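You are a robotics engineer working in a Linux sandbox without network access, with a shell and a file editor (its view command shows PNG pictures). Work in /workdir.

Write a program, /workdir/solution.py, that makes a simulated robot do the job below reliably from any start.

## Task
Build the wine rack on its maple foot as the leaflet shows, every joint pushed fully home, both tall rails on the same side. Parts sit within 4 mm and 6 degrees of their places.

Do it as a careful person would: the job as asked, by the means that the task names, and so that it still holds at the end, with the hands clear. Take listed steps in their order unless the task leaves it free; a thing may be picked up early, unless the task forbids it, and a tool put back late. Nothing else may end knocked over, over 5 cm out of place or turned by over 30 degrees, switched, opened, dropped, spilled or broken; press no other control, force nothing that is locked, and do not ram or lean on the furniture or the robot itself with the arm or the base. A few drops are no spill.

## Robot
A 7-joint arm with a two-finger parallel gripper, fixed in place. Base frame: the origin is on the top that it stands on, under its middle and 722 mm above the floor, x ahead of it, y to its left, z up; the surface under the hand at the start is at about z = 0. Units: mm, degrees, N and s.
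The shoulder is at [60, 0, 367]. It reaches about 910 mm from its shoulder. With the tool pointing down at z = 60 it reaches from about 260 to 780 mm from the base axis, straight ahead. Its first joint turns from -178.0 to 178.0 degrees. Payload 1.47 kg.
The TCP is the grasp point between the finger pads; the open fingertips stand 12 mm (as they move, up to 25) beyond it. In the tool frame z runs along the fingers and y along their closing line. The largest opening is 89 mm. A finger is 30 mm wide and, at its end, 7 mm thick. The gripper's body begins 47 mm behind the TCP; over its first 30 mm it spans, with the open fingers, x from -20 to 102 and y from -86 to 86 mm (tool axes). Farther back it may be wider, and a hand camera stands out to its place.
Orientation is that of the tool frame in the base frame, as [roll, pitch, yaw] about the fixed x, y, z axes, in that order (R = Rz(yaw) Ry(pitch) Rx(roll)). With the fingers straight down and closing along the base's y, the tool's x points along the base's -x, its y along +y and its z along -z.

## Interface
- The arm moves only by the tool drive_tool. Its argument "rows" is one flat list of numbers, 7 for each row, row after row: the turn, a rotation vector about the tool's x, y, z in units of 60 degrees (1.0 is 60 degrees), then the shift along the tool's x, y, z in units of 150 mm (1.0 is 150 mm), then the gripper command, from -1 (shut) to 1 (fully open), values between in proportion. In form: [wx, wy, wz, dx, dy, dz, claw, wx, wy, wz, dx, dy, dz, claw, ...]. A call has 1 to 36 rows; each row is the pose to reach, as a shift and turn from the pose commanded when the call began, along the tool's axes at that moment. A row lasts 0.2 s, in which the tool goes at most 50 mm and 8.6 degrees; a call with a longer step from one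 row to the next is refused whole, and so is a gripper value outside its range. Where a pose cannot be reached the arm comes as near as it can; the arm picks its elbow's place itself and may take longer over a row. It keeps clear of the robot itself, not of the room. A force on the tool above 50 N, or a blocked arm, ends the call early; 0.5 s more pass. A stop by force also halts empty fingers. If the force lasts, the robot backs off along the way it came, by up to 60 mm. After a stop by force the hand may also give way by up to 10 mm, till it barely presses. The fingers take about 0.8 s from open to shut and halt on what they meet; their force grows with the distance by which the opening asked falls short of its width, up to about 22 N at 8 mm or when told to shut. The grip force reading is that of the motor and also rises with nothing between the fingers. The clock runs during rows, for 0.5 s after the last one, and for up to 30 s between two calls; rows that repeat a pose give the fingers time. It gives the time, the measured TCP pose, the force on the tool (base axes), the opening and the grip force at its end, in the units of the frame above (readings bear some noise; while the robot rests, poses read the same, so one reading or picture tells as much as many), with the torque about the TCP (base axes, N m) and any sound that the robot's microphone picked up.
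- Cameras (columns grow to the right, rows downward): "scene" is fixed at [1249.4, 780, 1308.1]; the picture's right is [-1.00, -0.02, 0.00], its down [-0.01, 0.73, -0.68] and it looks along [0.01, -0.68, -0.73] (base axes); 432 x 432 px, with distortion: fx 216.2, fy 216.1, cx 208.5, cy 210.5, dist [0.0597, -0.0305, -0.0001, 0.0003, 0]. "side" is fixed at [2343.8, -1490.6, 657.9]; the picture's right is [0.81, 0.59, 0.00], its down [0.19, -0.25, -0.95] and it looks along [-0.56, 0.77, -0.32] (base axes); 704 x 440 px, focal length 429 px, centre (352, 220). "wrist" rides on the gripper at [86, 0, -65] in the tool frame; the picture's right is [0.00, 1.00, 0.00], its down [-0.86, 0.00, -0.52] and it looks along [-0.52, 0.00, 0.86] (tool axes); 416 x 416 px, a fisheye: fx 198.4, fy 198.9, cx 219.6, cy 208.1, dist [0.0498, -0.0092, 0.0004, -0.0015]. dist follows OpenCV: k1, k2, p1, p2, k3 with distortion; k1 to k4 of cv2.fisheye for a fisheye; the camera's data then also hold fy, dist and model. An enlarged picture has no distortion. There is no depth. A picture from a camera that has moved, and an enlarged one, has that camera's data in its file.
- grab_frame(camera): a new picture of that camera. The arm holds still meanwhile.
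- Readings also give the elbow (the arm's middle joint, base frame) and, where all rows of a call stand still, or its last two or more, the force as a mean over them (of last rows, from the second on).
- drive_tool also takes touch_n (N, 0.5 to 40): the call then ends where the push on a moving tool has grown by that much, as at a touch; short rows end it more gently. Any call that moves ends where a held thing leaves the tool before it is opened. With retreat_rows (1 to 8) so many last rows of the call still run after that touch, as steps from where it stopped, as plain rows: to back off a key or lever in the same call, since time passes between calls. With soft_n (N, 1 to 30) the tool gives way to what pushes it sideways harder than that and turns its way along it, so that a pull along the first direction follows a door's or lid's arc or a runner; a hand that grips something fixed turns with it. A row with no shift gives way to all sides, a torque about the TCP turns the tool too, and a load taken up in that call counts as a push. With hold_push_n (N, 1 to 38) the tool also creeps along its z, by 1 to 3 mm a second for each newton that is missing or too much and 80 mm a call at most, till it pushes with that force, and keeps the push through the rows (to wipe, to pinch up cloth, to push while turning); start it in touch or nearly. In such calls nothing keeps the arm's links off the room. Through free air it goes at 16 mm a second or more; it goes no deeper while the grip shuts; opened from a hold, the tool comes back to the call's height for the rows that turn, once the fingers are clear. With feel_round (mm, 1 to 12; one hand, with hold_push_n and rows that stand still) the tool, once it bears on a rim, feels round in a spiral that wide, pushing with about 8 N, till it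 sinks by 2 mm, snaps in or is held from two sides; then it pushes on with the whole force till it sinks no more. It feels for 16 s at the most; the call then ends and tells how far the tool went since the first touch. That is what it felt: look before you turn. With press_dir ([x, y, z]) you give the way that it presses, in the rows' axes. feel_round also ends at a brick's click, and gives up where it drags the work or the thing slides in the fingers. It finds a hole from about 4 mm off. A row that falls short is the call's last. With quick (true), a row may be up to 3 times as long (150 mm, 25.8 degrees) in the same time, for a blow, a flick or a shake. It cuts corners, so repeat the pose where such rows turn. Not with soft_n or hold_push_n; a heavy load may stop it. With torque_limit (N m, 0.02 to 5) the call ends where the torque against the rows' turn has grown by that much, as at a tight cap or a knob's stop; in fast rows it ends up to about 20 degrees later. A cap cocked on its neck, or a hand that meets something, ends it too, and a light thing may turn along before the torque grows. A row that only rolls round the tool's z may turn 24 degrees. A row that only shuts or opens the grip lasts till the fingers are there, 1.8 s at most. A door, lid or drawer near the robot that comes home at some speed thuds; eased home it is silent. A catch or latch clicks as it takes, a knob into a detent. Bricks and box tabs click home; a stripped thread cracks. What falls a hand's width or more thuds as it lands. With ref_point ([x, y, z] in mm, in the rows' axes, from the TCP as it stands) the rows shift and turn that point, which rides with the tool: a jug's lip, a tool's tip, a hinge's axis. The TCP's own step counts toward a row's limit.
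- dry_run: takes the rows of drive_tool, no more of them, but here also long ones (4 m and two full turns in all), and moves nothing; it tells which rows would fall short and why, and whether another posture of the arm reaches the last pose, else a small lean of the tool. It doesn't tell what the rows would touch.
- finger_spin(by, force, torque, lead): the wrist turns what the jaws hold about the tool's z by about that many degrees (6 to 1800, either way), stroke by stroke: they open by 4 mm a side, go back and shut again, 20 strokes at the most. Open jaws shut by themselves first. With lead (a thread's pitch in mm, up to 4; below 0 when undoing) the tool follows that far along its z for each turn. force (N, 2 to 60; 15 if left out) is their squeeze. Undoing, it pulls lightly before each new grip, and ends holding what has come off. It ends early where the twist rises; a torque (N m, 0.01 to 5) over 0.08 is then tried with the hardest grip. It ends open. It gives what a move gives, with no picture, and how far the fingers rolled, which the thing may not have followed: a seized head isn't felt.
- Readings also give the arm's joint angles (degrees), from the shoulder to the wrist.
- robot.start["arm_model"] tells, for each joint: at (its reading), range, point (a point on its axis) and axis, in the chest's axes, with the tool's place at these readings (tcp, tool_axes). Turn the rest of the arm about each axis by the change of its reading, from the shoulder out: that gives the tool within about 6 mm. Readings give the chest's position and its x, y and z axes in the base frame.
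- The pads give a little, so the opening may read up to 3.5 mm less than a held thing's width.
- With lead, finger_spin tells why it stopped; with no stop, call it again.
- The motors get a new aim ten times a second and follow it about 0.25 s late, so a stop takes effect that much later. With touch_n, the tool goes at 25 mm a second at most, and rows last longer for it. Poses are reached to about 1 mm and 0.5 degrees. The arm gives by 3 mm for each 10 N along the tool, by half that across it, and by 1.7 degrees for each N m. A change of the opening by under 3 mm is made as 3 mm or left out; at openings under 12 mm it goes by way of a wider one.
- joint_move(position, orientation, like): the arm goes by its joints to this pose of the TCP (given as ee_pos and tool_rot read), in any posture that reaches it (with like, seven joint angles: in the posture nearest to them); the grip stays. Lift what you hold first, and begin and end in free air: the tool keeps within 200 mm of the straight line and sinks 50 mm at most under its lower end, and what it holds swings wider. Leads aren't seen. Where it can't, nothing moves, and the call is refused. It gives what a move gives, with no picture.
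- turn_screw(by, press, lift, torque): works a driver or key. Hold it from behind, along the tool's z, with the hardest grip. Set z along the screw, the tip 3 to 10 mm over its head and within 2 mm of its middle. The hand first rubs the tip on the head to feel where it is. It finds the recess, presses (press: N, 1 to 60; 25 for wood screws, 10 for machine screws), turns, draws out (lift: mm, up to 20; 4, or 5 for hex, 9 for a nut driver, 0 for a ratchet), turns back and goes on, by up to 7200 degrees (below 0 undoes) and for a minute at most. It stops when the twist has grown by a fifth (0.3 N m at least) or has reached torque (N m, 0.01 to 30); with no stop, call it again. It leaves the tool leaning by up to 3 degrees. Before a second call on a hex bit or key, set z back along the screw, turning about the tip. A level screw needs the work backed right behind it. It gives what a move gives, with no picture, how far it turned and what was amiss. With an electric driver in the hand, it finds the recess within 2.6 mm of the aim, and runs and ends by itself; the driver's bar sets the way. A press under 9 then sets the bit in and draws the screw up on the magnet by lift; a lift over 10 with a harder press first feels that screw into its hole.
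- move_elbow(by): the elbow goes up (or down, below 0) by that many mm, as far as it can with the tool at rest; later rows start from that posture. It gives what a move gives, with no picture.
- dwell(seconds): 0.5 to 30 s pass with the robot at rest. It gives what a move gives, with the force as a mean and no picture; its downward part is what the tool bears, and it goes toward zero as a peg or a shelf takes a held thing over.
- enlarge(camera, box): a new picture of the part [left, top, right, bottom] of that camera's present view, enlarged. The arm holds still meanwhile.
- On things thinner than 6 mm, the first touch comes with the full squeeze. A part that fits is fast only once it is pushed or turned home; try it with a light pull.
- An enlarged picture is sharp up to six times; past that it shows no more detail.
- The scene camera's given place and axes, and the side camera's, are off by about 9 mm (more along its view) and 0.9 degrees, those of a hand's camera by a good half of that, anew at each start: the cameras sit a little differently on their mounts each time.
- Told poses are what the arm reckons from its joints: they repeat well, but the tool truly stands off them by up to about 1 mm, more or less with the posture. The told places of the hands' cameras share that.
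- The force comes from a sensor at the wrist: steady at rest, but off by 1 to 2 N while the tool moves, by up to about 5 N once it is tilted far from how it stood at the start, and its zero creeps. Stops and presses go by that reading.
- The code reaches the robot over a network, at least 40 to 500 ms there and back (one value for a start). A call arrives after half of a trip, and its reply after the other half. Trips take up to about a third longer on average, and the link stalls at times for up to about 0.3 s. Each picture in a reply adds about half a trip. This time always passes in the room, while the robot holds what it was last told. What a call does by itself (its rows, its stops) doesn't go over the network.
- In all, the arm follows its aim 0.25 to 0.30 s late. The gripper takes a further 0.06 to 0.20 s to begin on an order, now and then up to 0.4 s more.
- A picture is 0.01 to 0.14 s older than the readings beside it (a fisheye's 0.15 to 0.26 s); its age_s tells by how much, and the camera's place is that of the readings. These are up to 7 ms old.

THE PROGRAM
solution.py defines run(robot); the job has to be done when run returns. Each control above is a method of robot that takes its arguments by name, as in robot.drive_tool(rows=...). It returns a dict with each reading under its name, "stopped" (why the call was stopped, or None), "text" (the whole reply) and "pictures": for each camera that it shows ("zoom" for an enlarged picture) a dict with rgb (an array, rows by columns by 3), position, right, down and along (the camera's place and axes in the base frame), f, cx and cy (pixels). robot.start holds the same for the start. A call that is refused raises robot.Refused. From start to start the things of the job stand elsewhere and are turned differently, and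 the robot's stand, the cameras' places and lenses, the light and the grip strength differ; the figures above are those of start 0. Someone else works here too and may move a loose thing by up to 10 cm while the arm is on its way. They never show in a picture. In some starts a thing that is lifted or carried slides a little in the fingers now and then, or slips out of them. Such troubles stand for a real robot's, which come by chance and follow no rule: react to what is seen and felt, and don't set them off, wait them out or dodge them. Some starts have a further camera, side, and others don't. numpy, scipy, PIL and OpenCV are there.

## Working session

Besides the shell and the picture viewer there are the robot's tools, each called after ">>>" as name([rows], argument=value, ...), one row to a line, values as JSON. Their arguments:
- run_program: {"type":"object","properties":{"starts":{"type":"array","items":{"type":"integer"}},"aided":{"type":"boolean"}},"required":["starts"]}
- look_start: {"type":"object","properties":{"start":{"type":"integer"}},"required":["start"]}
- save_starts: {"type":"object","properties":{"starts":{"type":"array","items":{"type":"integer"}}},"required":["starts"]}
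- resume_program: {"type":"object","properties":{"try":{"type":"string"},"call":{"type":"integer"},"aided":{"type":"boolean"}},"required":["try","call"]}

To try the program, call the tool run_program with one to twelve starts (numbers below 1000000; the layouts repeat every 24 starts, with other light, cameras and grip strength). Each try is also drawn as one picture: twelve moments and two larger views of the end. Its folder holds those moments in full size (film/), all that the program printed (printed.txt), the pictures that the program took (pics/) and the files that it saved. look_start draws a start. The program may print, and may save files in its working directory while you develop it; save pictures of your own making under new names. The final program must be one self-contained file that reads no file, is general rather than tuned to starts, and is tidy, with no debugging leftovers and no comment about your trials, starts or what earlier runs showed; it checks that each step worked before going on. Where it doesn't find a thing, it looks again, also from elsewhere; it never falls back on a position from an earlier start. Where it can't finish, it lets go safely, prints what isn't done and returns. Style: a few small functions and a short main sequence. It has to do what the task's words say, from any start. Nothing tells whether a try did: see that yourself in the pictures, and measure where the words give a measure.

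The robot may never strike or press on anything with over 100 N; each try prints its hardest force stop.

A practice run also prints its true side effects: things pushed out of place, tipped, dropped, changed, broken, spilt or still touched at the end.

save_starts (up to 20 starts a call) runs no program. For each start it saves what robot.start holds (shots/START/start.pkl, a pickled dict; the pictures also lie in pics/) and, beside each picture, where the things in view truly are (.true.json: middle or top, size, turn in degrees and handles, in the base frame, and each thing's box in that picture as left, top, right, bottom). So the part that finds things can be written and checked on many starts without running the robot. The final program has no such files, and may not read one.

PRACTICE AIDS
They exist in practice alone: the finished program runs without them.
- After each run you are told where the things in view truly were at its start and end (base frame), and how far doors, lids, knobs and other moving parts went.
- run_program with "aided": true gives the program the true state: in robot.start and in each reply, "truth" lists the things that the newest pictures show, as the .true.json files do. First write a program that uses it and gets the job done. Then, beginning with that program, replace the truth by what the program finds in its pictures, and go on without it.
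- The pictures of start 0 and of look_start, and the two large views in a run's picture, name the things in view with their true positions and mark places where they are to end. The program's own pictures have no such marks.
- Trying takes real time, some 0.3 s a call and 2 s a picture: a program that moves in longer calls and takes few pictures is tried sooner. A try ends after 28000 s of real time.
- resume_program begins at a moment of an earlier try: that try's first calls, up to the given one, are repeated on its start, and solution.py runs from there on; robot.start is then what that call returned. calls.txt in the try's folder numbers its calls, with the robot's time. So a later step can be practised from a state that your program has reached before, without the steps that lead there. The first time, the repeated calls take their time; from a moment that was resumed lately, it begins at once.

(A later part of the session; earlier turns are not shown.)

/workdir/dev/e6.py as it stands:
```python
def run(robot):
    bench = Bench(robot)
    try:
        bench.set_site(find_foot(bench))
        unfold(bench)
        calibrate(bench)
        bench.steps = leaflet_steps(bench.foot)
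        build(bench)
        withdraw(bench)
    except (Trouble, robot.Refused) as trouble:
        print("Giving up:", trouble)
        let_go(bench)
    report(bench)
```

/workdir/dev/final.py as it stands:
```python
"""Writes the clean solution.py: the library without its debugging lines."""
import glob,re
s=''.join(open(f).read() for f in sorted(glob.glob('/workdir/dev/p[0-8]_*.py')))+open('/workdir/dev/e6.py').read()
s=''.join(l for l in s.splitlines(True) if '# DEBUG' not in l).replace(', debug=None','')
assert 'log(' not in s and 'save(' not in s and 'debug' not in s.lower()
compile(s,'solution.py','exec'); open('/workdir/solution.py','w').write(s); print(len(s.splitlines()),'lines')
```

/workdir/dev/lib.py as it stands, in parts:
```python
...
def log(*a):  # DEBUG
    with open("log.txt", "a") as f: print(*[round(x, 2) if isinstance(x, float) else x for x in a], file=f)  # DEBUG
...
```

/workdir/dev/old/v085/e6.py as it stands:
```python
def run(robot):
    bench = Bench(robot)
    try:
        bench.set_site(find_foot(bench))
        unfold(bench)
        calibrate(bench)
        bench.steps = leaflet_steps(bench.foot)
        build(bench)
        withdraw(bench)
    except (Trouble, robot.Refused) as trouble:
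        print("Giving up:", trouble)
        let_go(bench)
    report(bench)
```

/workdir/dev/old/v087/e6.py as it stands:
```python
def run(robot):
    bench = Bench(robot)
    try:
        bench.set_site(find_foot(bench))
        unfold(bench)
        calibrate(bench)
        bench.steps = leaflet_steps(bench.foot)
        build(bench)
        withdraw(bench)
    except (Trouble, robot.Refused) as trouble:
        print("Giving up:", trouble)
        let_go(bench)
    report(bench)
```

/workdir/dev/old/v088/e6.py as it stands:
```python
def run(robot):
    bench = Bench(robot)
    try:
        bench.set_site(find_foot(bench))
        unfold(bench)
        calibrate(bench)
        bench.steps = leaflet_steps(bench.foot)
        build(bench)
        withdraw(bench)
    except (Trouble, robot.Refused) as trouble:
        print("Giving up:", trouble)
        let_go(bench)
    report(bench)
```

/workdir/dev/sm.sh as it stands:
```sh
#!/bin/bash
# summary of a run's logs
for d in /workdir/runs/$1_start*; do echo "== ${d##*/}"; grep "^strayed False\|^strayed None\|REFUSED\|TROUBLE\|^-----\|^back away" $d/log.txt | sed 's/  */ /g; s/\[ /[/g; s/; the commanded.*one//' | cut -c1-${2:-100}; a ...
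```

>>> run_program(starts=[3038,3044,3045,3046,3047,3048,3049,3050,3051,3052,3053,3054])

```text
start 3038: the program ran to its end; ended at 932 s after 649 calls; force stops 0; side effects: none; picture: runs/089_start3038/film.png
truly, at the start (base frame, mm): tall notched rail middle [375.0, -585.0, 45.0], turned 180.0 degrees; low scalloped rail middle [375.0, -641.0, 35.0], turned 180.0 degrees; notched maple runner middle [375.0, -200.0, 25.0], turned 90.0 degrees; tall notched rail middle [375.0, -697.0, 45.0], turned 180.0 degrees; low scalloped rail middle [375.0, -753.0, 35.0], turned 180.0 degrees; notched maple runner middle [375.0, -143.0, 25.0], turned 90.0 degrees; turned walnut post middle [480.0, -22.0, 89.0], turned 90.0 degrees; red finial middle [549.0, -238.0, 15.0], turned -154.0 degrees; turned walnut post middle [410.0, -22.0, 89.0], turned 90.0 degrees; red finial middle [549.0, -352.0, 15.0], turned -15.0 degrees; turned walnut post middle [340.0, -22.0, 89.0], turned 90.0 degrees; red finial middle [508.0, -284.0, 27.0], turned -108.0 degrees; turned walnut post middle [270.0, -22.0, 89.0], turned 90.0 degrees; red finial middle [201.0, -234.0, 15.0], turned -66.0 degrees
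truly, at the end (base frame, mm): tall notched rail middle [403.0, -387.0, 45.0], turned 91.0 degrees; low scalloped rail middle [284.0, -388.0, 35.0], turned 91.0 degrees; notched maple runner middle [346.0, -517.0, 146.0], turned 91.0 degrees; tall notched rail middle [404.0, -387.0, 166.0], turned -89.0 degrees; low scalloped rail middle [284.0, -388.0, 156.0], turned -89.0 degrees; notched maple runner middle [343.0, -257.0, 146.0], turned 91.0 degrees; turned walnut post middle [438.0, -516.0, 97.0], turned 31.0 degrees; red finial middle [253.0, -518.0, 174.0], turned 25.0 degrees; turned walnut post middle [436.0, -256.0, 97.0], turned 60.0 degrees; red finial middle [439.0, -517.0, 174.0], turned 149.0 degrees; turned walnut post middle [253.0, -518.0, 97.0], turned 13.0 degrees; red finial middle [436.0, -256.0, 174.0], turned -88.0 degrees; turned walnut post middle [250.0, -258.0, 97.0], turned 45.0 degrees; red finial middle [250.0, -258.0, 174.0], turned -18.0 degrees; maple rack foot middle [344.0, -387.0, 25.0], turned 91.0 degrees; wine rack parts board middle [375.0, -390.0, 15.0], turned 90.0 degrees
Trying again: a tall rail has turned in the fingers
Trying again: a finial has turned in the fingers
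The rack is built.

start 3044: the program ran to its end; ended at 882 s after 541 calls; force stops 0; side effects: none; picture: runs/089_start3044/film.png
truly, at the start (base frame, mm): tall notched rail middle [375.0, -585.0, 45.0], turned 180.0 degrees; low scalloped rail middle [375.0, -641.0, 35.0], turned 180.0 degrees; notched maple runner middle [375.0, -200.0, 25.0], turned 90.0 degrees; tall notched rail middle [375.0, -697.0, 45.0], turned 180.0 degrees; low scalloped rail middle [375.0, -753.0, 35.0], turned 180.0 degrees; notched maple runner middle [430.0, -82.0, 25.0], turned -80.0 degrees; turned walnut post middle [480.0, -22.0, 89.0], turned 90.0 degrees; red finial middle [534.0, -148.0, 27.0], turned 120.0 degrees; turned walnut post middle [410.0, -22.0, 89.0], turned 90.0 degrees; red finial middle [356.0, 24.0, 15.0], turned 0.0 degrees; turned walnut post middle [340.0, -22.0, 89.0], turned 90.0 degrees; red finial middle [532.0, -218.0, 27.0], turned -154.0 degrees; turned walnut post middle [270.0, -22.0, 89.0], turned 90.0 degrees; red finial middle [183.0, -11.0, 12.0], turned -64.0 degrees
truly, at the end (base frame, mm): tall notched rail middle [404.0, -389.0, 45.0], turned 90.0 degrees; low scalloped rail middle [285.0, -389.0, 35.0], turned 90.0 degrees; notched maple runner middle [344.0, -519.0, 146.0], turned 90.0 degrees; tall notched rail middle [405.0, -389.0, 166.0], turned -90.0 degrees; low scalloped rail middle [285.0, -389.0, 156.0], turned -90.0 degrees; notched maple runner middle [345.0, -259.0, 146.0], turned -90.0 degrees; turned walnut post middle [437.0, -519.0, 97.0], turned 31.0 degrees; red finial middle [438.0, -259.0, 174.0], turned 119.0 degrees; turned walnut post middle [438.0, -259.0, 97.0], turned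 59.0 degrees; red finial middle [251.0, -519.0, 174.0], turned 61.0 degrees; turned walnut post middle [251.0, -519.0, 97.0], turned 14.0 degrees; red finial middle [438.0, -519.0, 174.0], turned -137.0 degrees; turned walnut post middle [252.0, -259.0, 97.0], turned 31.0 degrees; red finial middle [252.0, -259.0, 174.0], turned 75.0 degrees; maple rack foot middle [344.0, -389.0, 25.0], turned 90.0 degrees; wine rack parts board middle [375.0, -390.0, 15.0], turned 90.0 degrees
The rack is built.

start 3045: the program ran to its end; ended at 761 s after 521 calls; force stops 0; side effects: none; picture: runs/089_start3045/film.png
truly, at the start (base frame, mm): tall notched rail middle [375.0, -585.0, 45.0], turned 180.0 degrees; low scalloped rail middle [375.0, -641.0, 35.0], turned 180.0 degrees; notched maple runner middle [375.0, -200.0, 25.0], turned 90.0 degrees; tall notched rail middle [375.0, -697.0, 45.0], turned 180.0 degrees; low scalloped rail middle [375.0, -753.0, 35.0], turned 180.0 degrees; notched maple runner middle [375.0, -143.0, 25.0], turned 90.0 degrees; turned walnut post middle [480.0, -22.0, 89.0], turned 90.0 degrees; red finial middle [221.0, -161.0, 27.0], turned 0.0 degrees; turned walnut post middle [410.0, -22.0, 89.0], turned 90.0 degrees; red finial middle [525.0, -161.0, 27.0], turned -150.0 degrees; turned walnut post middle [340.0, -22.0, 89.0], turned 90.0 degrees; red finial middle [160.0, -110.0, 12.0], turned 165.0 degrees; turned walnut post middle [270.0, -22.0, 89.0], turned 90.0 degrees; red finial middle [344.0, -97.0, 27.0], turned -164.0 degrees; maple rack foot middle [345.0, -390.0, 25.0], turned 90.0 degrees; wine rack parts board middle [375.0, -390.0, 15.0], turned 90.0 degrees
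truly, at the end (base frame, mm): tall notched rail middle [403.0, -389.0, 45.0], turned 90.0 degrees; low scalloped rail middle [283.0, -389.0, 35.0], turned 90.0 degrees; notched maple runner middle [344.0, -519.0, 146.0], turned 90.0 degrees; tall notched rail middle [404.0, -388.0, 166.0], turned -90.0 degrees; low scalloped rail middle [284.0, -389.0, 156.0], turned -90.0 degrees; notched maple runner middle [344.0, -259.0, 146.0], turned 90.0 degrees; turned walnut post middle [437.0, -519.0, 97.0], turned 31.0 degrees; red finial middle [251.0, -518.0, 174.0], turned -30.0 degrees; turned walnut post middle [437.0, -259.0, 97.0], turned 60.0 degrees; red finial middle [437.0, -519.0, 174.0], turned -150.0 degrees; turned walnut post middle [251.0, -519.0, 97.0], turned 13.0 degrees; red finial middle [251.0, -259.0, 174.0], turned 151.0 degrees; turned walnut post middle [251.0, -259.0, 97.0], turned 23.0 degrees; red finial middle [437.0, -259.0, 174.0], turned -165.0 degrees; maple rack foot middle [343.0, -388.0, 25.0], turned 90.0 degrees; wine rack parts board middle [375.0, -390.0, 15.0], turned 90.0 degrees
The rack is built.

start 3046: the program ran to its end; ended at 1014 s after 655 calls; force stops 0; side effects: none; picture: runs/089_start3046/film.png
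truly, at the start (base frame, mm): tall notched rail middle [375.0, -585.0, 45.0], turned 180.0 degrees; low scalloped rail middle [375.0, -641.0, 35.0], turned 180.0 degrees; notched maple runner middle [375.0, -200.0, 25.0], turned 90.0 degrees; tall notched rail middle [375.0, -697.0, 45.0], turned 180.0 degrees; low scalloped rail middle [375.0, -753.0, 35.0], turned 180.0 degrees; notched maple runner middle [375.0, -143.0, 25.0], turned 90.0 degrees; turned walnut post middle [480.0, -22.0, 89.0], turned 90.0 degrees; red finial middle [216.0, -102.0, 27.0], turned 173.0 degrees; turned walnut post middle [410.0, -22.0, 89.0], turned 90.0 degrees; red finial middle [126.0, -198.0, 12.0], turned 105.0 degrees; turned walnut post middle [340.0, -22.0, 89.0], turned 90.0 degrees; red finial middle [506.0, -245.0, 27.0], turned 87.0 degrees; turned walnut post middle [270.0, -22.0, 89.0], turned 90.0 degrees; red finial middle [421.0, -82.0, 27.0], turned -22.0 degrees; maple rack foot middle [345.0, -390.0, 25.0], turned 90.0 degrees; wine rack parts board middle [375.0, -390.0, 15.0], turned 90.0 degrees
truly, at the end (base frame, mm): tall notched rail middle [404.0, -389.0, 45.0], turned 90.0 degrees; low scalloped rail middle [284.0, -389.0, 35.0], turned 90.0 degrees; notched maple runner middle [345.0, -519.0, 146.0], turned 90.0 degrees; tall notched rail middle [405.0, -389.0, 166.0], turned -90.0 degrees; low scalloped rail middle [285.0, -389.0, 156.0], turned -90.0 degrees; notched maple runner middle [345.0, -259.0, 146.0], turned 90.0 degrees; turned walnut post middle [438.0, -519.0, 97.0], turned 31.0 degrees; red finial middle [251.0, -519.0, 174.0], turned 161.0 degrees; turned walnut post middle [438.0, -259.0, 97.0], turned 60.0 degrees; red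 finial middle [252.0, -260.0, 174.0], turned 135.0 degrees; turned walnut post middle [252.0, -519.0, 97.0], turned 10.0 degrees; red finial middle [438.0, -519.0, 174.0], turned 72.0 degrees; turned walnut post middle [252.0, -259.0, 97.0], turned 22.0 degrees; red finial middle [438.0, -259.0, 174.0], turned -28.0 degrees; maple rack foot middle [344.0, -389.0, 25.0], turned 90.0 degrees; wine rack parts board middle [375.0, -390.0, 15.0], turned 90.0 degrees
Trying again: the arm was stopped on its way: stopped in row 6: the held thing left the tool; the commanded pose is now the measured one
Trying again: the arm was stopped on its way: the held thing left the tool; the commanded pose is now the measured one
The rack is built.

start 3047: the program ran to its end; ended at 815 s after 577 calls; force stops 0; side effects: none; picture: runs/089_start3047/film.png
truly, at the start (base frame, mm): tall notched rail middle [375.0, -535.0, 45.0], turned 180.0 degrees; low scalloped rail middle [375.0, -591.0, 35.0], turned 180.0 degrees; notched maple runner middle [375.0, -150.0, 25.0], turned 90.0 degrees; tall notched rail middle [375.0, -647.0, 45.0], turned 180.0 degrees; low scalloped rail middle [375.0, -703.0, 35.0], turned 180.0 degrees; notched maple runner middle [375.0, -93.0, 25.0], turned 90.0 degrees; turned walnut post middle [480.0, 28.0, 89.0], turned 90.0 degrees; red finial middle [507.0, -227.0, 27.0], turned -144.0 degrees; turned walnut post middle [410.0, 28.0, 89.0], turned 90.0 degrees; red finial middle [189.0, -173.0, 12.0], turned 81.0 degrees; turned walnut post middle [340.0, 28.0, 89.0], turned 90.0 degrees; red finial middle [456.0, -51.0, 27.0], turned -172.0 degrees; turned walnut post middle [270.0, 28.0, 89.0], turned 90.0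 degrees; red finial middle [499.0, -23.0, 27.0], turned 48.0 degrees
truly, at the end (base frame, mm): tall notched rail middle [404.0, -338.0, 45.0], turned 90.0 degrees; low scalloped rail middle [284.0, -339.0, 35.0], turned 90.0 degrees; notched maple runner middle [344.0, -468.0, 146.0], turned 90.0 degrees; tall notched rail middle [404.0, -338.0, 166.0], turned 90.0 degrees; low scalloped rail middle [284.0, -338.0, 156.0], turned -90.0 degrees; notched maple runner middle [343.0, -208.0, 146.0], turned 90.0 degrees; turned walnut post middle [437.0, -468.0, 97.0], turned 45.0 degrees; red finial middle [436.0, -208.0, 174.0], turned -142.0 degrees; turned walnut post middle [436.0, -208.0, 97.0], turned 60.0 degrees; red finial middle [437.0, -468.0, 174.0], turned 84.0 degrees; turned walnut post middle [251.0, -469.0, 97.0], turned 15.0 degrees; red finial middle [252.0, -468.0, 174.0], turned 175.0 degrees; turned walnut post middle [250.0, -209.0, 97.0], turned 30.0 degrees; red finial middle [250.0, -209.0, 174.0], turned -39.0 degrees; maple rack foot middle [343.0, -338.0, 25.0], turned 90.0 degrees; wine rack parts board middle [375.0, -340.0, 15.0], turned 90.0 degrees
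Trying again: a finial is not where it was
The rack is built.

start 3048: the program ran to its end; ended at 770 s after 527 calls; force stops 0; side effects: none; picture: runs/089_start3048/film.png
truly, at the start (base frame, mm): tall notched rail middle [375.0, -585.0, 45.0], turned 180.0 degrees; low scalloped rail middle [375.0, -641.0, 35.0], turned 180.0 degrees; notched maple runner middle [346.0, -203.0, 25.0], turned -91.0 degrees; tall notched rail middle [375.0, -697.0, 45.0], turned 180.0 degrees; low scalloped rail middle [375.0, -753.0, 35.0], turned 180.0 degrees; notched maple runner middle [375.0, -143.0, 25.0], turned 90.0 degrees; turned walnut post middle [480.0, -22.0, 89.0], turned 90.0 degrees; red finial middle [249.0, -63.0, 27.0], turned 15.0 degrees; turned walnut post middle [410.0, -22.0, 89.0], turned 90.0 degrees; red finial middle [526.0, -158.0, 27.0], turned -174.0 degrees; turned walnut post middle [340.0, -22.0, 89.0], turned 90.0 degrees; red finial middle [455.0, -85.0, 27.0], turned 143.0 degrees; turned walnut post middle [270.0, -22.0, 89.0], turned 90.0 degrees; red finial middle [156.0, -116.0, 12.0], turned 25.0 degrees; maple rack foot middle [345.0, -390.0, 25.0], turned 90.0 degrees; wine rack parts board middle [375.0, -390.0, 15.0], turned 90.0 degrees
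truly, at the end (base frame, mm): tall notched rail middle [405.0, -389.0, 45.0], turned 90.0 degrees; low scalloped rail middle [285.0, -389.0, 35.0], turned 90.0 degrees; notched maple runner middle [345.0, -519.0, 146.0], turned -90.0 degrees; tall notched rail middle [405.0, -389.0, 166.0], turned -90.0 degrees; low scalloped rail middle [285.0, -388.0, 156.0], turned -90.0 degrees; notched maple runner middle [345.0, -258.0, 146.0], turned 90.0 degrees; turned walnut post middle [438.0, -519.0, 97.0], turned 31.0 degrees; red finial middle [252.0, -518.0, 174.0], turned -46.0 degrees; turned walnut post middle [438.0, -259.0, 97.0], turned 60.0 degrees; red finial middle [438.0, -519.0, 174.0], turned -174.0 degrees; turned walnut post middle [252.0, -518.0, 97.0], turned 13.0 degrees; red finial middle [438.0, -258.0, 174.0], turned 144.0 degrees; turned walnut post middle [252.0, -258.0, 97.0], turned 31.0 degrees; red finial middle [252.0, -259.0, 174.0], turned 152.0 degrees; maple rack foot middle [345.0, -388.0, 25.0], turned 90.0 degrees; wine rack parts board middle [375.0, -390.0, 15.0], turned 90.0 degrees
The rack is built.

start 3049: the program ran to its end; ended at 937 s after 564 calls; force stops 0; side effects: none; picture: runs/089_start3049/film.png
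truly, at the start (base frame, mm): tall notched rail middle [679.0, -148.0, 45.0], turned -135.0 degrees; low scalloped rail middle [755.0, -185.0, 35.0], turned -135.0 degrees; notched maple runner middle [587.0, 159.0, 25.0], turned -143.0 degrees; tall notched rail middle [758.0, -228.0, 45.0], turned -135.0 degrees; low scalloped rail middle [798.0, -267.0, 35.0], turned -135.0 degrees; notched maple runner middle [365.0, 99.0, 25.0], turned 125.0 degrees; turned walnut post middle [355.0, 324.0, 89.0], turned 135.0 degrees; red finial middle [440.0, 287.0, 27.0], turned 121.0 degrees; turned walnut post middle [305.0, 274.0, 89.0], turned 135.0 degrees; red finial middle [247.0, 153.0, 27.0], turned 56.0 degrees; turned walnut post middle [256.0, 225.0, 89.0], turned 135.0 degrees; red finial middle [300.0, 180.0, 27.0], turned 135.0 degrees; turned walnut post middle [206.0, 175.0, 89.0], turned 135.0 degrees; red finial middle [274.0, 105.0, 27.0], turned 53.0 degrees; wine rack leaflet middle [324.0, -303.0, 133.0], turned 129.0 degrees; maple rack foot middle [520.0, -32.0, 25.0], turned 135.0 degrees
truly, at the end (base frame, mm): tall notched rail middle [562.0, 11.0, 45.0], turned 135.0 degrees; low scalloped rail middle [476.0, -73.0, 35.0], turned -45.0 degrees; notched maple runner middle [610.0, -124.0, 146.0], turned -46.0 degrees; tall notched rail middle [562.0, 11.0, 166.0], turned -46.0 degrees; low scalloped rail middle [476.0, -73.0, 156.0], turned -46.0 degrees; notched maple runner middle [428.0, 62.0, 146.0], turned -45.0 degrees; turned walnut post middle [676.0, -59.0, 97.0], turned 90.0 degrees; red finial middle [677.0, -58.0, 174.0], turned 121.0 degrees; turned walnut post middle [494.0, 127.0, 97.0], turned 103.0 degrees; red finial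 middle [362.0, -4.0, 174.0], turned -34.0 degrees; turned walnut post middle [544.0, -189.0, 97.0], turned 76.0 degrees; red finial middle [494.0, 127.0, 174.0], turned 137.0 degrees; turned walnut post middle [362.0, -4.0, 97.0], turned 90.0 degrees; red finial middle [544.0, -189.0, 174.0], turned 37.0 degrees; maple rack foot middle [519.0, -31.0, 25.0], turned 135.0 degrees; wine rack parts board middle [541.0, -11.0, 15.0], turned 135.0 degrees
Trying again: the fingers met something on their way to a runner
The rack is built.

start 3050: the program ran to its end; ended at 697 s after 508 calls; force stops 0; side effects: none; picture: runs/089_start3050/film.png
truly, at the start (base frame, mm): tall notched rail middle [375.0, -585.0, 45.0], turned 180.0 degrees; low scalloped rail middle [375.0, -641.0, 35.0], turned 180.0 degrees; notched maple runner middle [375.0, -200.0, 25.0], turned 90.0 degrees; tall notched rail middle [375.0, -697.0, 45.0], turned 180.0 degrees; low scalloped rail middle [375.0, -753.0, 35.0], turned 180.0 degrees; notched maple runner middle [375.0, -143.0, 25.0], turned 90.0 degrees; turned walnut post middle [480.0, -22.0, 89.0], turned 90.0 degrees; red finial middle [522.0, -10.0, 27.0], turned -174.0 degrees; turned walnut post middle [410.0, -22.0, 89.0], turned 90.0 degrees; red finial middle [239.0, -179.0, 27.0], turned 2.0 degrees; turned walnut post middle [340.0, -22.0, 89.0], turned 90.0 degrees; red finial middle [386.0, -71.0, 27.0], turned 140.0 degrees; turned walnut post middle [270.0, -22.0, 89.0], turned 90.0 degrees; maple rack foot middle [345.0, -390.0, 25.0], turned 90.0 degrees; wine rack parts board middle [375.0, -390.0, 15.0], turned 90.0 degrees; wine rack leaflet middle [3.0, -417.0, 133.0], turned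 101.0 degrees
truly, at the end (base frame, mm): tall notched rail middle [403.0, -388.0, 45.0], turned 90.0 degrees; low scalloped rail middle [283.0, -388.0, 35.0], turned 90.0 degrees; notched maple runner middle [343.0, -519.0, 146.0], turned 90.0 degrees; tall notched rail middle [403.0, -388.0, 166.0], turned -90.0 degrees; low scalloped rail middle [283.0, -389.0, 156.0], turned -90.0 degrees; notched maple runner middle [344.0, -258.0, 146.0], turned 90.0 degrees; turned walnut post middle [436.0, -519.0, 97.0], turned 32.0 degrees; red finial middle [251.0, -519.0, 174.0], turned 173.0 degrees; turned walnut post middle [437.0, -259.0, 97.0], turned 60.0 degrees; red finial middle [437.0, -258.0, 174.0], turned -14.0 degrees; turned walnut post middle [251.0, -518.0, 97.0], turned 13.0 degrees; red finial middle [437.0, -518.0, 174.0], turned 142.0 degrees; turned walnut post middle [250.0, -258.0, 97.0], turned 31.0 degrees; red finial middle [250.0, -258.0, 174.0], turned -89.0 degrees; maple rack foot middle [343.0, -388.0, 25.0], turned 90.0 degrees; wine rack parts board middle [375.0, -390.0, 15.0], turned 90.0 degrees
The rack is built.

start 3051: the program ran to its end; ended at 673 s after 497 calls; force stops 0; side effects: none; picture: runs/089_start3051/film.png
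truly, at the start (base frame, mm): tall notched rail middle [679.0, -148.0, 45.0], turned -135.0 degrees; low scalloped rail middle [718.0, -188.0, 35.0], turned -135.0 degrees; notched maple runner middle [588.0, 147.0, 25.0], turned -145.0 degrees; tall notched rail middle [758.0, -228.0, 45.0], turned -135.0 degrees; low scalloped rail middle [798.0, -267.0, 35.0], turned -135.0 degrees; notched maple runner middle [366.0, 164.0, 25.0], turned 135.0 degrees; turned walnut post middle [355.0, 324.0, 89.0], turned 135.0 degrees; red finial middle [474.0, 184.0, 27.0], turned 138.0 degrees; turned walnut post middle [305.0, 274.0, 89.0], turned 135.0 degrees; red finial middle [376.0, 369.0, 27.0], turned 160.0 degrees; turned walnut post middle [256.0, 225.0, 89.0], turned 135.0 degrees; red finial middle [269.0, 53.0, 27.0], turned 178.0 degrees; turned walnut post middle [206.0, 175.0, 89.0], turned 135.0 degrees; red finial middle [259.0, 155.0, 27.0], turned -8.0 degrees; maple rack foot middle [520.0, -32.0, 25.0], turned 135.0 degrees; wine rack parts board middle [541.0, -11.0, 15.0], turned 135.0 degrees
truly, at the end (base frame, mm): tall notched rail middle [561.0, 12.0, 45.0], turned 135.0 degrees; low scalloped rail middle [475.0, -73.0, 35.0], turned 135.0 degrees; notched maple runner middle [609.0, -123.0, 146.0], turned -45.0 degrees; tall notched rail middle [560.0, 12.0, 166.0], turned -45.0 degrees; low scalloped rail middle [475.0, -73.0, 156.0], turned -45.0 degrees; notched maple runner middle [427.0, 62.0, 146.0], turned 135.0 degrees; turned walnut post middle [675.0, -58.0, 97.0], turned 91.0 degrees; red finial middle [675.0, -57.0, 174.0], turned 109.0 degrees; turned walnut post middle [492.0, 127.0, 97.0], turned 102.0 degrees; red finial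 middle [493.0, 127.0, 174.0], turned 143.0 degrees; turned walnut post middle [544.0, -188.0, 97.0], turned 76.0 degrees; red finial middle [544.0, -188.0, 174.0], turned 163.0 degrees; turned walnut post middle [360.0, -4.0, 97.0], turned 90.0 degrees; red finial middle [360.0, -3.0, 174.0], turned -24.0 degrees; maple rack foot middle [518.0, -31.0, 25.0], turned 135.0 degrees; wine rack parts board middle [541.0, -11.0, 15.0], turned 135.0 degrees
The rack is built.

start 3052: the program ran to its end; ended at 694 s after 499 calls; force stops 0; side effects: none; picture: runs/089_start3052/film.png
truly, at the start (base frame, mm): tall notched rail middle [375.0, -585.0, 45.0], turned 180.0 degrees; low scalloped rail middle [375.0, -641.0, 35.0], turned 180.0 degrees; notched maple runner middle [375.0, -200.0, 25.0], turned 90.0 degrees; tall notched rail middle [375.0, -697.0, 45.0], turned 180.0 degrees; low scalloped rail middle [375.0, -753.0, 35.0], turned 180.0 degrees; notched maple runner middle [375.0, -143.0, 25.0], turned 90.0 degrees; turned walnut post middle [480.0, -22.0, 89.0], turned 90.0 degrees; red finial middle [496.0, -352.0, 27.0], turned -47.0 degrees; turned walnut post middle [410.0, -22.0, 89.0], turned 90.0 degrees; red finial middle [547.0, -11.0, 15.0], turned 22.0 degrees; turned walnut post middle [340.0, -22.0, 89.0], turned 90.0 degrees; red finial middle [518.0, -171.0, 27.0], turned -25.0 degrees; turned walnut post middle [270.0, -22.0, 89.0], turned 90.0 degrees; red finial middle [220.0, -142.0, 27.0], turned 41.0 degrees; maple rack foot middle [345.0, -390.0, 25.0], turned 90.0 degrees; wine rack parts board middle [375.0, -390.0, 15.0], turned 90.0 degrees
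truly, at the end (base frame, mm): tall notched rail middle [405.0, -389.0, 45.0], turned 90.0 degrees; low scalloped rail middle [285.0, -389.0, 35.0], turned 90.0 degrees; notched maple runner middle [345.0, -519.0, 146.0], turned 90.0 degrees; tall notched rail middle [405.0, -389.0, 166.0], turned -90.0 degrees; low scalloped rail middle [285.0, -388.0, 156.0], turned -90.0 degrees; notched maple runner middle [345.0, -259.0, 146.0], turned 90.0 degrees; turned walnut post middle [438.0, -519.0, 97.0], turned 24.0 degrees; red finial middle [438.0, -519.0, 174.0], turned -18.0 degrees; turned walnut post middle [438.0, -259.0, 97.0], turned 59.0 degrees; red finial middle [252.0, -518.0, 174.0], turned 5.0 degrees; turned walnut post middle [252.0, -519.0, 97.0], turned 33.0 degrees; red finial middle [438.0, -259.0, 174.0], turned -35.0 degrees; turned walnut post middle [252.0, -258.0, 97.0], turned 31.0 degrees; red finial middle [252.0, -258.0, 174.0], turned 44.0 degrees; maple rack foot middle [345.0, -388.0, 25.0], turned 90.0 degrees; wine rack parts board middle [375.0, -390.0, 15.0], turned 90.0 degrees
The rack is built.

start 3053: the program ran to its end; ended at 693 s after 501 calls; force stops 0; side effects: none; picture: runs/089_start3053/film.png
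truly, at the start (base frame, mm): tall notched rail middle [608.0, -78.0, 45.0], turned -135.0 degrees; low scalloped rail middle [648.0, -117.0, 35.0], turned -135.0 degrees; notched maple runner middle [336.0, 195.0, 25.0], turned 135.0 degrees; tall notched rail middle [687.0, -157.0, 45.0], turned -135.0 degrees; low scalloped rail middle [727.0, -196.0, 35.0], turned -135.0 degrees; notched maple runner middle [295.0, 235.0, 25.0], turned 135.0 degrees; turned walnut post middle [284.0, 395.0, 89.0], turned 135.0 degrees; red finial middle [505.0, 226.0, 27.0], turned 180.0 degrees; turned walnut post middle [235.0, 345.0, 89.0], turned 135.0 degrees; red finial middle [312.0, 430.0, 27.0], turned -68.0 degrees; turned walnut post middle [185.0, 296.0, 89.0], turned 135.0 degrees; red finial middle [457.0, 255.0, 27.0], turned -15.0 degrees; turned walnut post middle [136.0, 246.0, 89.0], turned 135.0 degrees; red finial middle [419.0, 337.0, 27.0], turned 86.0 degrees; wine rack parts board middle [470.0, 60.0, 15.0], turned 135.0 degrees; maple rack foot middle [449.0, 39.0, 25.0], turned 135.0 degrees
truly, at the end (base frame, mm): tall notched rail middle [490.0, 83.0, 45.0], turned 135.0 degrees; low scalloped rail middle [405.0, -2.0, 35.0], turned -45.0 degrees; notched maple runner middle [540.0, -51.0, 146.0], turned 135.0 degrees; tall notched rail middle [490.0, 83.0, 166.0], turned -45.0 degrees; low scalloped rail middle [405.0, -2.0, 156.0], turned -45.0 degrees; notched maple runner middle [356.0, 133.0, 146.0], turned 135.0 degrees; turned walnut post middle [605.0, 14.0, 97.0], turned 76.0 degrees; red finial middle [605.0, 15.0, 174.0], turned -179.0 degrees; turned walnut post middle [421.0, 198.0, 97.0], turned 105.0 degrees; red finial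 middle [290.0, 67.0, 174.0], turned 154.0 degrees; turned walnut post middle [474.0, -117.0, 97.0], turned 60.0 degrees; red finial middle [422.0, 199.0, 174.0], turned 1.0 degrees; turned walnut post middle [290.0, 67.0, 97.0], turned 75.0 degrees; red finial middle [474.0, -116.0, 174.0], turned 55.0 degrees; maple rack foot middle [447.0, 40.0, 25.0], turned 135.0 degrees; wine rack parts board middle [470.0, 60.0, 15.0], turned 135.0 degrees
The rack is built.

start 3054: the program ran to its end; ended at 730 s after 487 calls; force stops 0; side effects: none; picture: runs/089_start3054/film.png
truly, at the start (base frame, mm): tall notched rail middle [679.0, -148.0, 45.0], turned -135.0 degrees; low scalloped rail middle [718.0, -188.0, 35.0], turned -135.0 degrees; notched maple runner middle [406.0, 124.0, 25.0], turned 135.0 degrees; tall notched rail middle [758.0, -228.0, 45.0], turned -135.0 degrees; low scalloped rail middle [798.0, -267.0, 35.0], turned -135.0 degrees; notched maple runner middle [366.0, 164.0, 25.0], turned 135.0 degrees; turned walnut post middle [355.0, 324.0, 89.0], turned 135.0 degrees; red finial middle [439.0, 291.0, 27.0], turned 23.0 degrees; turned walnut post middle [305.0, 274.0, 89.0], turned 135.0 degrees; red finial middle [601.0, 86.0, 27.0], turned 148.0 degrees; turned walnut post middle [256.0, 225.0, 89.0], turned 135.0 degrees; red finial middle [246.0, 130.0, 27.0], turned -134.0 degrees; turned walnut post middle [206.0, 175.0, 89.0], turned 135.0 degrees; red finial middle [521.0, 168.0, 27.0], turned -113.0 degrees
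truly, at the end (base frame, mm): tall notched rail middle [562.0, 12.0, 45.0], turned 135.0 degrees; low scalloped rail middle [477.0, -73.0, 35.0], turned 135.0 degrees; notched maple runner middle [611.0, -122.0, 146.0], turned 135.0 degrees; tall notched rail middle [562.0, 12.0, 166.0], turned -45.0 degrees; low scalloped rail middle [477.0, -73.0, 156.0], turned -45.0 degrees; notched maple runner middle [428.0, 62.0, 146.0], turned 135.0 degrees; turned walnut post middle [677.0, -57.0, 97.0], turned 91.0 degrees; red finial middle [546.0, -188.0, 174.0], turned 21.0 degrees; turned walnut post middle [493.0, 127.0, 97.0], turned 105.0 degrees; red finial middle [677.0, -56.0, 174.0], turned 164.0 degrees; turned walnut post middle [545.0, -188.0, 97.0], turned 78.0 degrees; red finial middle [362.0, -4.0, 174.0], turned -148.0 degrees; turned walnut post middle [362.0, -4.0, 97.0], turned 91.0 degrees; red finial middle [493.0, 127.0, 174.0], turned -81.0 degrees; maple rack foot middle [519.0, -30.0, 25.0], turned 135.0 degrees; wine rack parts board middle [541.0, -10.0, 15.0], turned 135.0 degrees
The rack is built.
```

```bash
cd /workdir; dev/sm.sh 089; grep -B5 "met something" runs/089_start3049/log.txt | sed 's/  */ /g' | cut -c1-190; grep -B4 "has turned" runs/089_start3038/log.txt | sed 's/  */ /g' | cut -c1-190;  grep -B4 "not where" runs/089_start3047/log.txt | sed 's/  */ /g' | cut -c1-190
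```

```text
== 089_start3038
TROUBLE 133.0 [59. 1. 140.] a tall rail has turned in the fingers
----- finial [-144. 156. 3.] True [-0.42 -0. -29.73 -0. -10. 0. ] 28 35 0 40 55 0 290.8
TROUBLE 811.8 [-91. 133. 219.] a finial has turned in the fingers
== 089_start3044
----- finial [-162. 380. -1.] False [-19.54 -0.08 -14.35 -146.78 5.74 -93.39] 43 55 -42 43 55 -28 75
finial down 12.05;== 089_start3045
----- finial [-185. 280. -0.] False [-19.72 2.19 -14.92 81.43 46.71 46.83] 46 55 0 46 55 0 665.2
== 089_start3046
----- finial [-219. 193. -1.] False [-19.4 1.69 -19.99 -71.84 25.47 -154.3 ] 41 55 -28 37 55 28 196.
TROUBLE 238.3 [-102. 198. 102.] the arm was stopped on its way: stopped in row 6: the held thing lef
TROUBLE 532.5 [53. 248. 145.] the arm was stopped on its way: the held thing left the tool
----- finial [-174. 212. -1.] False [-19.54 -0.23 -14.43 -135.45 16.74 -86.36] 48 55 0 48 55 0 865.8
----- finial [119. 269. 11.] False [-15.5 -0.06 -15.11 -55.98 76.28 -56.08] 49 55 0 49 55 0 905.6
----- finial [30. 266. 11.] False [-15.5 -0.01 -15.01 -43.2 82.23 -43.19] 52 55 0 52 55 0 932.9
finial down 12.2;== 089_start3047
----- finial [-156. 167. -1.] False [-23.15 -0.31 -15.67 125.66 23.51 88.54] 50 35 0 38 55 0 185.0
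TROUBLE 705.5 [130. 356. 71.] a finial is not where it was
finial down 10.96;finial down 11.32;== 089_start3048
----- finial [-189. 274. 0.] False [-19.71 -1.53 -16.61 -40.01 56.77 -23.16] 52 55 0 52 55 0 676.7
finial down 12.55;== 089_start3049
TROUBLE 470.4 [21. 197. 84.] the fingers met something on their way to a runner
runner down 39.36;runner down 39.37;== 089_start3050
finial down 13.13;== 089_start3051
== 089_start3052
finial down 10.26;== 089_start3053
== 089_start3054
pushed 0.33 [ 0.3 -0.2 -0.1]
verify [ 0.38 0.46 0.19 -0.04 0.48 0.06] 0.96 [0.96 0.75 0.61 0.56 0.58]
===== runner [-17. 202. 13.] True [ -24.44 0. -31.55 -23.49 0. -178.46] 40 55 0 40 55 0 454.7
inspect runner [ 0.1 0.19 -0.96 0.25 -0.23 0.22] 0.96
met [ -0.24 0.56 -23.58 0.14 -0.13 0.07] [ 0. -1. 1.2] 40.3 [0.03, 0.12, -0.02]
TROUBLE 470.4 [ 21. 197. 84.] the fingers met something on their way to a runner
support foot [-0.24 -0.24 0.08 0.09 0.04 0.05] 0.99
rests 17.75 [ 0.8 -0.8 -0.6] stopped in row 1: 
in hand [ 0.47 -0.19 -1.35 -0.02 0. -0.03] 0.49 [ 4.8 -0.01 -10.57 -0.03 -7.41 -0.12] 0.67 12.0
support foot [-0.37 2.76 -0.3 0. 0. 0.28] 0.99
TROUBLE 133.0 [ 59. 1. 140.] a tall rail has turned in the fingers
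--
gentle [-1. -0. 1. -0. -0. -0. 0.] 102.45 102.41
gentle [ 1. 0. -1. -0. -0. 0. 0.] 96.1 96.71
in hand [-0.9 0.06 0.28 0.01 -0. -0. ] 0.87 [-3.91 0.08 -0.44 0. 12.56 -0. ] 0.96 23.7
support runner [ 0. -0.82 -0.02 0. -0. 0.11] 0.95
TROUBLE 811.8 [-91. 133. 219.] a finial has turned in the fingers
pushed -0.95 [0. 0. 0.5]
verify [-0.42 0.1 0.46 0.02 0.03 0. ] 0.92 [0.92 0.62 0.49 0.45 0.34]
===== finial [153. 317. 15.] True [ -3.36 -5.82 -30.93 -23.51 40.73 56.77] 40 55 0 30 55 0 690.1
inspect finial [ -7.5 12.99 11.52 46.66 80.92 -46.79] 0.0
TROUBLE 705.5 [130. 356. 71.] a finial is not where it was
```

```bash
cd /workdir; grep -A14 "met something" runs/089_start3049/log.txt | grep "runner" | sed 's/  */ /g' | cut -c1-150;  grep -A14 "met something" runs/088_start3030/log.txt | grep "runner" | sed 's/  */ /g' | cut -c1-150; python - <<'EOF'
import glob,re
for f in sorted(glob.glob('/workdir/runs/08[5-9]_start*/log.txt')):
    L=open(f).read().splitlines(); kind=None;n=0
    for i,l in enumerate(L):
        if l.startswith('====='): kind=l.split()[1]; n=0; grip=re.findall(r'\[(.*?)\]',l)[1].split()[3:5]
        if l.startswith('in hand'):
            n+=1; m=re.match(r'in hand \[(.*?)\] (\S+) \[(.*?)\] (\S+)',l); a,b=float(m[2]),float(m[4]); s=[round(float(x),1) for x in m[3].split()]
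            if b>a+0.055:
                nxt=next(x for x in L[i+1:] if x.split()[0] in('down','TROUBLE','rests'))
                print(f.split('/')[-2],kind,n,grip,a,b,s[0],s[2],s[4],'|',' '.join(nxt.split()[:2]))
EOF
```

```text
TROUBLE 470.4 [ 21. 197. 84.] the fingers met something on their way to a runner
seen runner [ 48.91 210.97 -0.85 -0.21 0.06 169.63] [406.59 151.34 11.15] 0.92
===== runner [ 49. 211. 13.] True [ 24.44 0. -31.55 23.49 0. -178.46] 40 55 0 40 55 0 524.7
inspect runner [-0.12 -0.55 -0.45 0.06 -0.15 0.12] 0.97
TROUBLE 359.0 [ 30. 192. 83.] the fingers met something on their way to a runner
seen runner [ 29.68 247.06 -0.62 0.11 0.13 -0.05] [366.81 164.16 11.38] 0.9
seen runner [ 87.59 201.48 -0.47 0.03 0.09 -0.13] [440.01 172.74 11.53] 0.89
===== runner [ 88. 201. 13.] True [ 27.19 -0. -32.72 0. -30. -0. ] 34 55 0 40 55 0 407.4
inspect runner [ 0.06 0.31 0.1 -0.02 -0.02 0.02] 0.92
085_start3009 runner 1 ['0.', '15.'] 0.69 0.96 1.0 -6.8 -1.7 | down 0.32
085_start3011 finial 1 ['-5.24', '-19.54'] 0.9 0.96 -2.0 1.0 10.3 | down 0.24
085_start3012 post 1 ['0.', '-0.'] 0.83 0.9 0.3 0.4 0.0 | down 0.15
085_start3013 runner 1 ['-23.49', '0.'] 0.87 0.93 -0.2 -1.4 0.3 | down 0.1
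085_start3013 tall 1 ['6.', '0.'] 0.76 0.9 3.7 1.9 -2.7 | rests -10.94
085_start3013 tall 1 ['0.', '-9.42'] 0.72 0.92 4.1 0.4 -3.5 | rests -10.49
085_start3016 runner 1 ['0.', '-15.'] 0.78 0.91 0.7 -2.4 -1.0 | down -0.06
085_start3020 runner 1 ['-0.', '15.'] 0.91 0.97 0.5 -0.3 -0.3 | down 0.28
087_start3006 tall 1 ['0.', '-0.'] 0.54 0.92 0.2 -15.8 -0.1 | rests -1.48
087_start3006 low 1 ['-0.', '0.'] 0.55 0.94 0.6 -6.2 0.1 | rests -1.83
087_start3006 post 1 ['-0.', '-15.'] 0.9 0.97 3.1 -1.5 -1.2 | down 0.7
087_start3013 low 1 ['-47.9', '-24.22'] 0.79 0.92 2.4 0.6 -3.3 | rests -1.66
087_start3022 low 1 ['0.', '0.'] 0.52 0.9 0.4 -11.6 0.0 | rests -0.65
087_start3022 post 1 ['-11.78', '-28.43'] 0.81 0.89 0.8 -0.3 -1.0 | down 0.7
087_start3022 low 1 ['-16.07', '31.78'] 0.71 0.88 -1.4 -4.0 4.6 | rests -1.02
087_start3023 low 1 ['-5.81', '34.97'] 0.85 0.93 -2.1 2.3 0.2 | down 21.42
087_start3023 low 2 ['-5.81', '34.97'] 0.84 0.94 -2.3 2.0 0.2 | down 24.71
087_start3024 runner 1 ['-0.', '-15.'] 0.69 0.95 -0.2 -2.7 1.2 | down 0.16
087_start3028 post 1 ['0.', '0.'] 0.85 0.91 0.9 0.2 -0.3 | down 0.11
087_start3031 post 1 ['0.', '0.'] 0.84 0.9 0.7 0.2 -0.1 | down 0.1
087_start3031 finial 1 ['-2.62', '-19.89'] 0.79 0.98 -0.8 -1.2 0.5 | down -0.55
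088_start3030 post 1 ['-0.', '0.'] 0.82 0.88 -1.6 -3.5 0.5 | down -2.67
088_start3034 finial 1 ['-9.16', '34.19'] 0.85 0.95 -5.1 -6.3 12.6 | TROUBLE 664.8
088_start3035 post 1 ['-0.', '0.'] 0.83 0.93 0.0 -0.6 -0.1 | down 0.28
088_start3035 low 1 ['-5.81', '34.97'] 0.76 0.95 -2.0 -6.8 4.4 | rests -0.94
088_start3036 post 1 ['-0.', '0.'] 0.8 0.9 -0.3 -1.3 -0.0 | down 0.53
088_start3037 low 1 ['-47.9', '-24.22'] 0.86 0.96 2.0 0.1 -3.1 | rests -0.99
088_start3038 runner 1 ['-0.', '15.'] 0.43 0.51 -0.9 1.5 1.4 | TROUBLE 446.0
088_start3039 tall 1 ['-0.', '15.'] 0.81 0.87 -1.4 -7.5 -0.0 | rests 3.2
089_start3038 tall 1 ['-0.', '-0.'] 0.53 0.69 7.0 -4.0 -7.8 | rests 17.75
089_start3038 tall 2 ['-0.', '-0.'] 0.49 0.67 4.8 -10.6 -7.4 | TROUBLE 133.0
089_start3038 post 1 ['-0.', '0.'] 0.83 0.91 0.3 -0.3 -0.1 | down 0.78
089_start3038 finial 1 ['22.86', '29.8'] 0.87 0.96 -3.9 -0.4 12.6 | TROUBLE 811.8
089_start3052 post 1 ['0.', '0.'] 0.81 0.9 -0.6 -3.1 0.3 | down 1.26
089_start3052 tall 1 ['23.36', '9.3'] 0.77 0.91 -0.0 -4.5 0.5 | rests -1.58
089_start3053 post 1 ['-0.', '0.'] 0.8 0.86 -0.4 -0.3 0.1 | down 0.56
```

```bash
cd /workdir; mkdir -p dev/old/v089; cp dev/p?_*.py dev/e6.py dev/old/v089/; python dev/final.py; awk 'length>120' solution.py | wc -l; awk 'length>130{print FNR": "length}' solution.py | tr '\n' ' '; python -m pyflakes solution.py 2>&1 | head; python - <<'EOF'
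import ast
t=ast.parse(open('/workdir/solution.py').read())
fs=[(n.end_lineno-n.lineno+1,n.name) for n in ast.walk(t) if isinstance(n,ast.FunctionDef)]
print(len(fs),sorted(fs)[::-1][:15])
src=open('/workdir/solution.py').read()
import re
names=[n for _,n in fs]+[x.id for n in t.body if isinstance(n,ast.Assign) for tt in n.targets for x in ast.walk(tt) if isinstance(x,ast.Name)]
print([n for n in names if len(re.findall(r'\b'+n+r'\b',src))<2])
EOF
awk 'length>120{print FNR": "$0}' solution.py
```

```text
1700 lines
54
302: 137 424: 133 460: 131 978: 131 985: 131 1072: 139 1181: 131 1231: 141 1265: 134 1289: 133 1295: 134 1370: 142 1476: 136 
python3.13: No module named pyflakes
184 [(33, 'refine'), (31, 'route'), (28, 'by_colour'), (26, 'take'), (24, 'calibrate'), (21, 'unfolding'), (21, 'match_edges'), (20, 'firm_holds'), (19, 'free_spots'), (18, 'guesses'), (17, 'solve'), (17, 'by_edges'), (16, 'verify'), (16, 'rough_holds'), (16, 'locate_rack')]
[]
146: STAND = [box((-110, 110), (-100, 100), (0, 68)), box((-130, 138), (-133, 218), (68, 101)), box((-10, 130), (-70, 70), (101, 430))]
224:         """Postures on the way to an end, so close that moving the joints evenly or the tool evenly comes to the same."""
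302:             self.state = self.robot.joint_move(position=pose[:3, 3].tolist(), orientation=angles_of(pose).tolist(), like=joints.tolist())
379:     top = [(x + radius * np.sin(a), height - depth + radius * (1 - np.cos(a))) for x in (-84.6, 0, 84.6) for a in angles]
406:         facing, out = np.einsum("nij,nj->ni", self.edges[:, 2:], unit(eye - self.edges[:, 0])), unit(self.edges[:, 2:].sum(1))
407:         seen = (facing.max(1) > 0.12) & ((facing.min(1) > 0.1) | (facing.min(1) < 0.02)) & (self.turned | (out @ up > -0.3))
424: FOOT = Shape("foot", [box((-110, 110), (y - 12, y + 12), (0, 26)) for y in (-BAR_Y, BAR_Y)] + [box((-25, 25), (-118, 118), (0, 14))],
460: Fit = namedtuple("Fit", "pose support evidence")  # the share of a part's edge points that are in place; how many more are than not
638:     core, random = skin([(middle, half - 4) for middle, half in shape.boxes], 14) - shape.centre, np.random.default_rng(0)
717:         return [b for part in self.parts if part not in (self.held, *skipped) and part.shape is not UNSEEN for b in part.boxes]
784:         """Goes to a goal if there is a clear way to it, and tells whether it did. Where the arm strays, it plans anew."""
803:             way = max(ways, key=lambda way: sum(distances(points + far * way, obstacles, 20).sum() for far in (10, 25, 40, 60)))
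811:             if clear(apply(via, self.bulk(hand.width)), self.obstacles(), 18) and (joints := hand.arm.posture(via)) is not None:
818:         """Brings the load to a goal. One that could roll comes along the board, not across the rack or by the table's edge."""
840:     guesses = [pose for lift in (-8, 0, 8) for pose, score in by_edges(FOOT, [view], area, BOARD_TOP + lift, 3) if score > 0.3]
841:     pose = max((refine(FOOT, pose, [view], [8, 8, 8, 0.5, 0.5, 3]).pose for pose in guesses), key=support, default=area[0])
860:     """Postures that swing and turn the elbow out from under the shelf, stand the upper arm up and line up the joints."""
978:     for a, b in permutations(np.array([[0, 0, 0], [0, 0, 13], [0, 10, 13], [0, -10, 13]]), 2) if slot.shape in (TALL, LOW) else ():
985:     """Fits of parts that stand as they are laid out: boards on their edges, posts in their holder; and of parts in their seats."""
997:     grey = np.median(np.concatenate([view.sample(view.project(board))[view.shows(board, bench.others())] for view in views]), 0)
1009:     alike = STAND + moved_boxes(bench.site, HOLDERS) + [b for part in bench.parts if part.shape.hue is hue for b in part.boxes]
1040:     """Follows the rack if it has been pushed along. All its parts have a say, as a loose runner looks like a bar of the foot."""
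1072:         bench.leaflet = moved_boxes(poses[scores.argmax()], [box((-250, 10), (-SHEET[0] / 2 - 10, SHEET[0] / 2 + 10), (0, SHEET[1] + 10))])
1096: Hold = namedtuple("Hold", "tools grip width")  # tool poses that hold a part alike; the tool in its frame; its width there
1156:                   key=lambda tool: abs(wrap(heading(tool[:3, 1]) + 90 - bearing)) + 500 * abs(tool[2, 1]) * shape.turned)
1181:         yield hold_by(bench, part, frame(shape.centre) @ turn @ frame(yaw=yaw) @ pinch(x, low - depth / 2, pitch, 0, width), width)
1200:         yield from rail_holds(bench, part, (0, 6, -6, 11, -11), (36, 28), ((0, 0), (0, 15), (0, -15), (0, 35), (-42, 35)))
1201:         yield from rail_holds(bench, part, (0, 6, -6, 11, -11, 16.5, -16.5, 19, -19), (20, 14), ((42, 0), (-42, 0), (-42, 32)))
1203:         yield from rail_holds(bench, part, (0, 15, -15, 30, -30, 45, -45), (22,), list(product((42, -42), (0, 30, -30))))
1207:     """Holds that will do to move a part aside as it is: a board may be pinched at an end, a lying finial from any side."""
1210:             yield from rail_holds(bench, part, (0, 5, -5, 9, -9), (22,), list(product((42, -42, 132, -132), (0, 15, 32))))
1231:     openings = (round(width) + more for more, margin in ((16, 2), (10, 2), (6, 2), (4, 1)) if free(finger_skin(round(width) + more), margin))
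1256:             if room := room_for(bench, part, hold.width, [raised(tool, HOVER[part.shape]), backed(tool, back), tool, *entering]):
1265:     near, lifted = (posture(pose, taking.swing) for pose in (backed(taking.tool, taking.back), lift_off(taking.tool, taking.back)[1]))
1289:     holders, yaws = moved_boxes(bench.site, HOLDERS), (0, 45, -45, 90, -90) if pitch else (0,) if shape.turned else (0, 90, 180, -90)
1295:             room, across = distances(points, obstacles, 60).min(), shape.turned and y * apply(inverse(bench.site), part.middle)[1] < 0
1296:             spots += [(abs(length((at - shoulder)[:2]) - 450) / 10 + abs(yaw) / 50 + 25 * across - room, spot)] * int(room > 12)
1315:             spots += [perched.pose] * any(plans(later, perched, firm_holds(later, perched), [slot.seat], entries(part.shape)))
1339:     for part in sorted(bench.loose(shape), key=lambda part: (part.upright, length(part.middle - apply(bench.site, 200 * X)))):
1367:     """Plans that draw a wanted part out of an awkward spot, or a part away from it, with the shut fingers pressing on top."""
1369:     for part in (part for part in bench.loose(*KIT) if np.ptp(part.skin[:, 2]) < 45 and not clear(part.skin, wanted, 15)):
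1370:         shifts = [far * way for far, way in product((20, 40), radials(15)) if bench.floor(part.middle + 60 * way) >= bench.floor(part.middle)]
1372:         gains = [shift for shift in shifts[:4] if awkwardness(bench, part, shift) < 0.6 * awkwardness(bench, part, 0 * Z)]
1385:         if not (clear(part.skin, finished.boxes, 150) or any(way_in(later, part, hold) for hold in rough_holds(later, part))):
1391: SEARCH = ((0, 0), (-2, 0), (2, 0), (-1, 2), (-1, -2), (1, 2), (1, -2), (-4, 0), (4, 0))  # where a seat is tried, in turn
1427:     """Lifts what the fingers hold; where it sticks, with a steady pull and giving way sideways. Tells whether it came."""
1475:     shifts = [raised(part.pose, -drop) @ frame(pivot, pitch=tilt) @ frame(-pivot) for drop, tilt in product((0, 4, 8, 12), tilts)]
1476:     slid = max((refine(part.shape, pose, views, [2, 1, 3, 0.2, 3, flat], pivot=pivot) for pose in shifts), key=lambda fit: fit.evidence)
1517:     """Feels the held part into its seat, through the stages of its entry. Gives the goal as felt, or None after a miss."""
1529:     """Lowers the held part into a seat and pushes it home, or lifts it again if it has missed. Tells whether it went in."""
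1538:     if gap > 2.5 and not shape.turned:  # drawn out now, it could take the rack along; rocked between loose fingers, it drops in
1621:     """What to do next and the plan for it: fill an open slot, or make room for that. After setbacks it turns to other grips."""
1622:     shape = min((slot.shape for slot in bench.open_slots()), key=lambda shape: any(part.upright for part in bench.loose(shape)))
1684:     left = [f"{count - fitted.count(shape)} x {shape.name}" for shape, count in KIT.items() if fitted.count(shape) < count]
```

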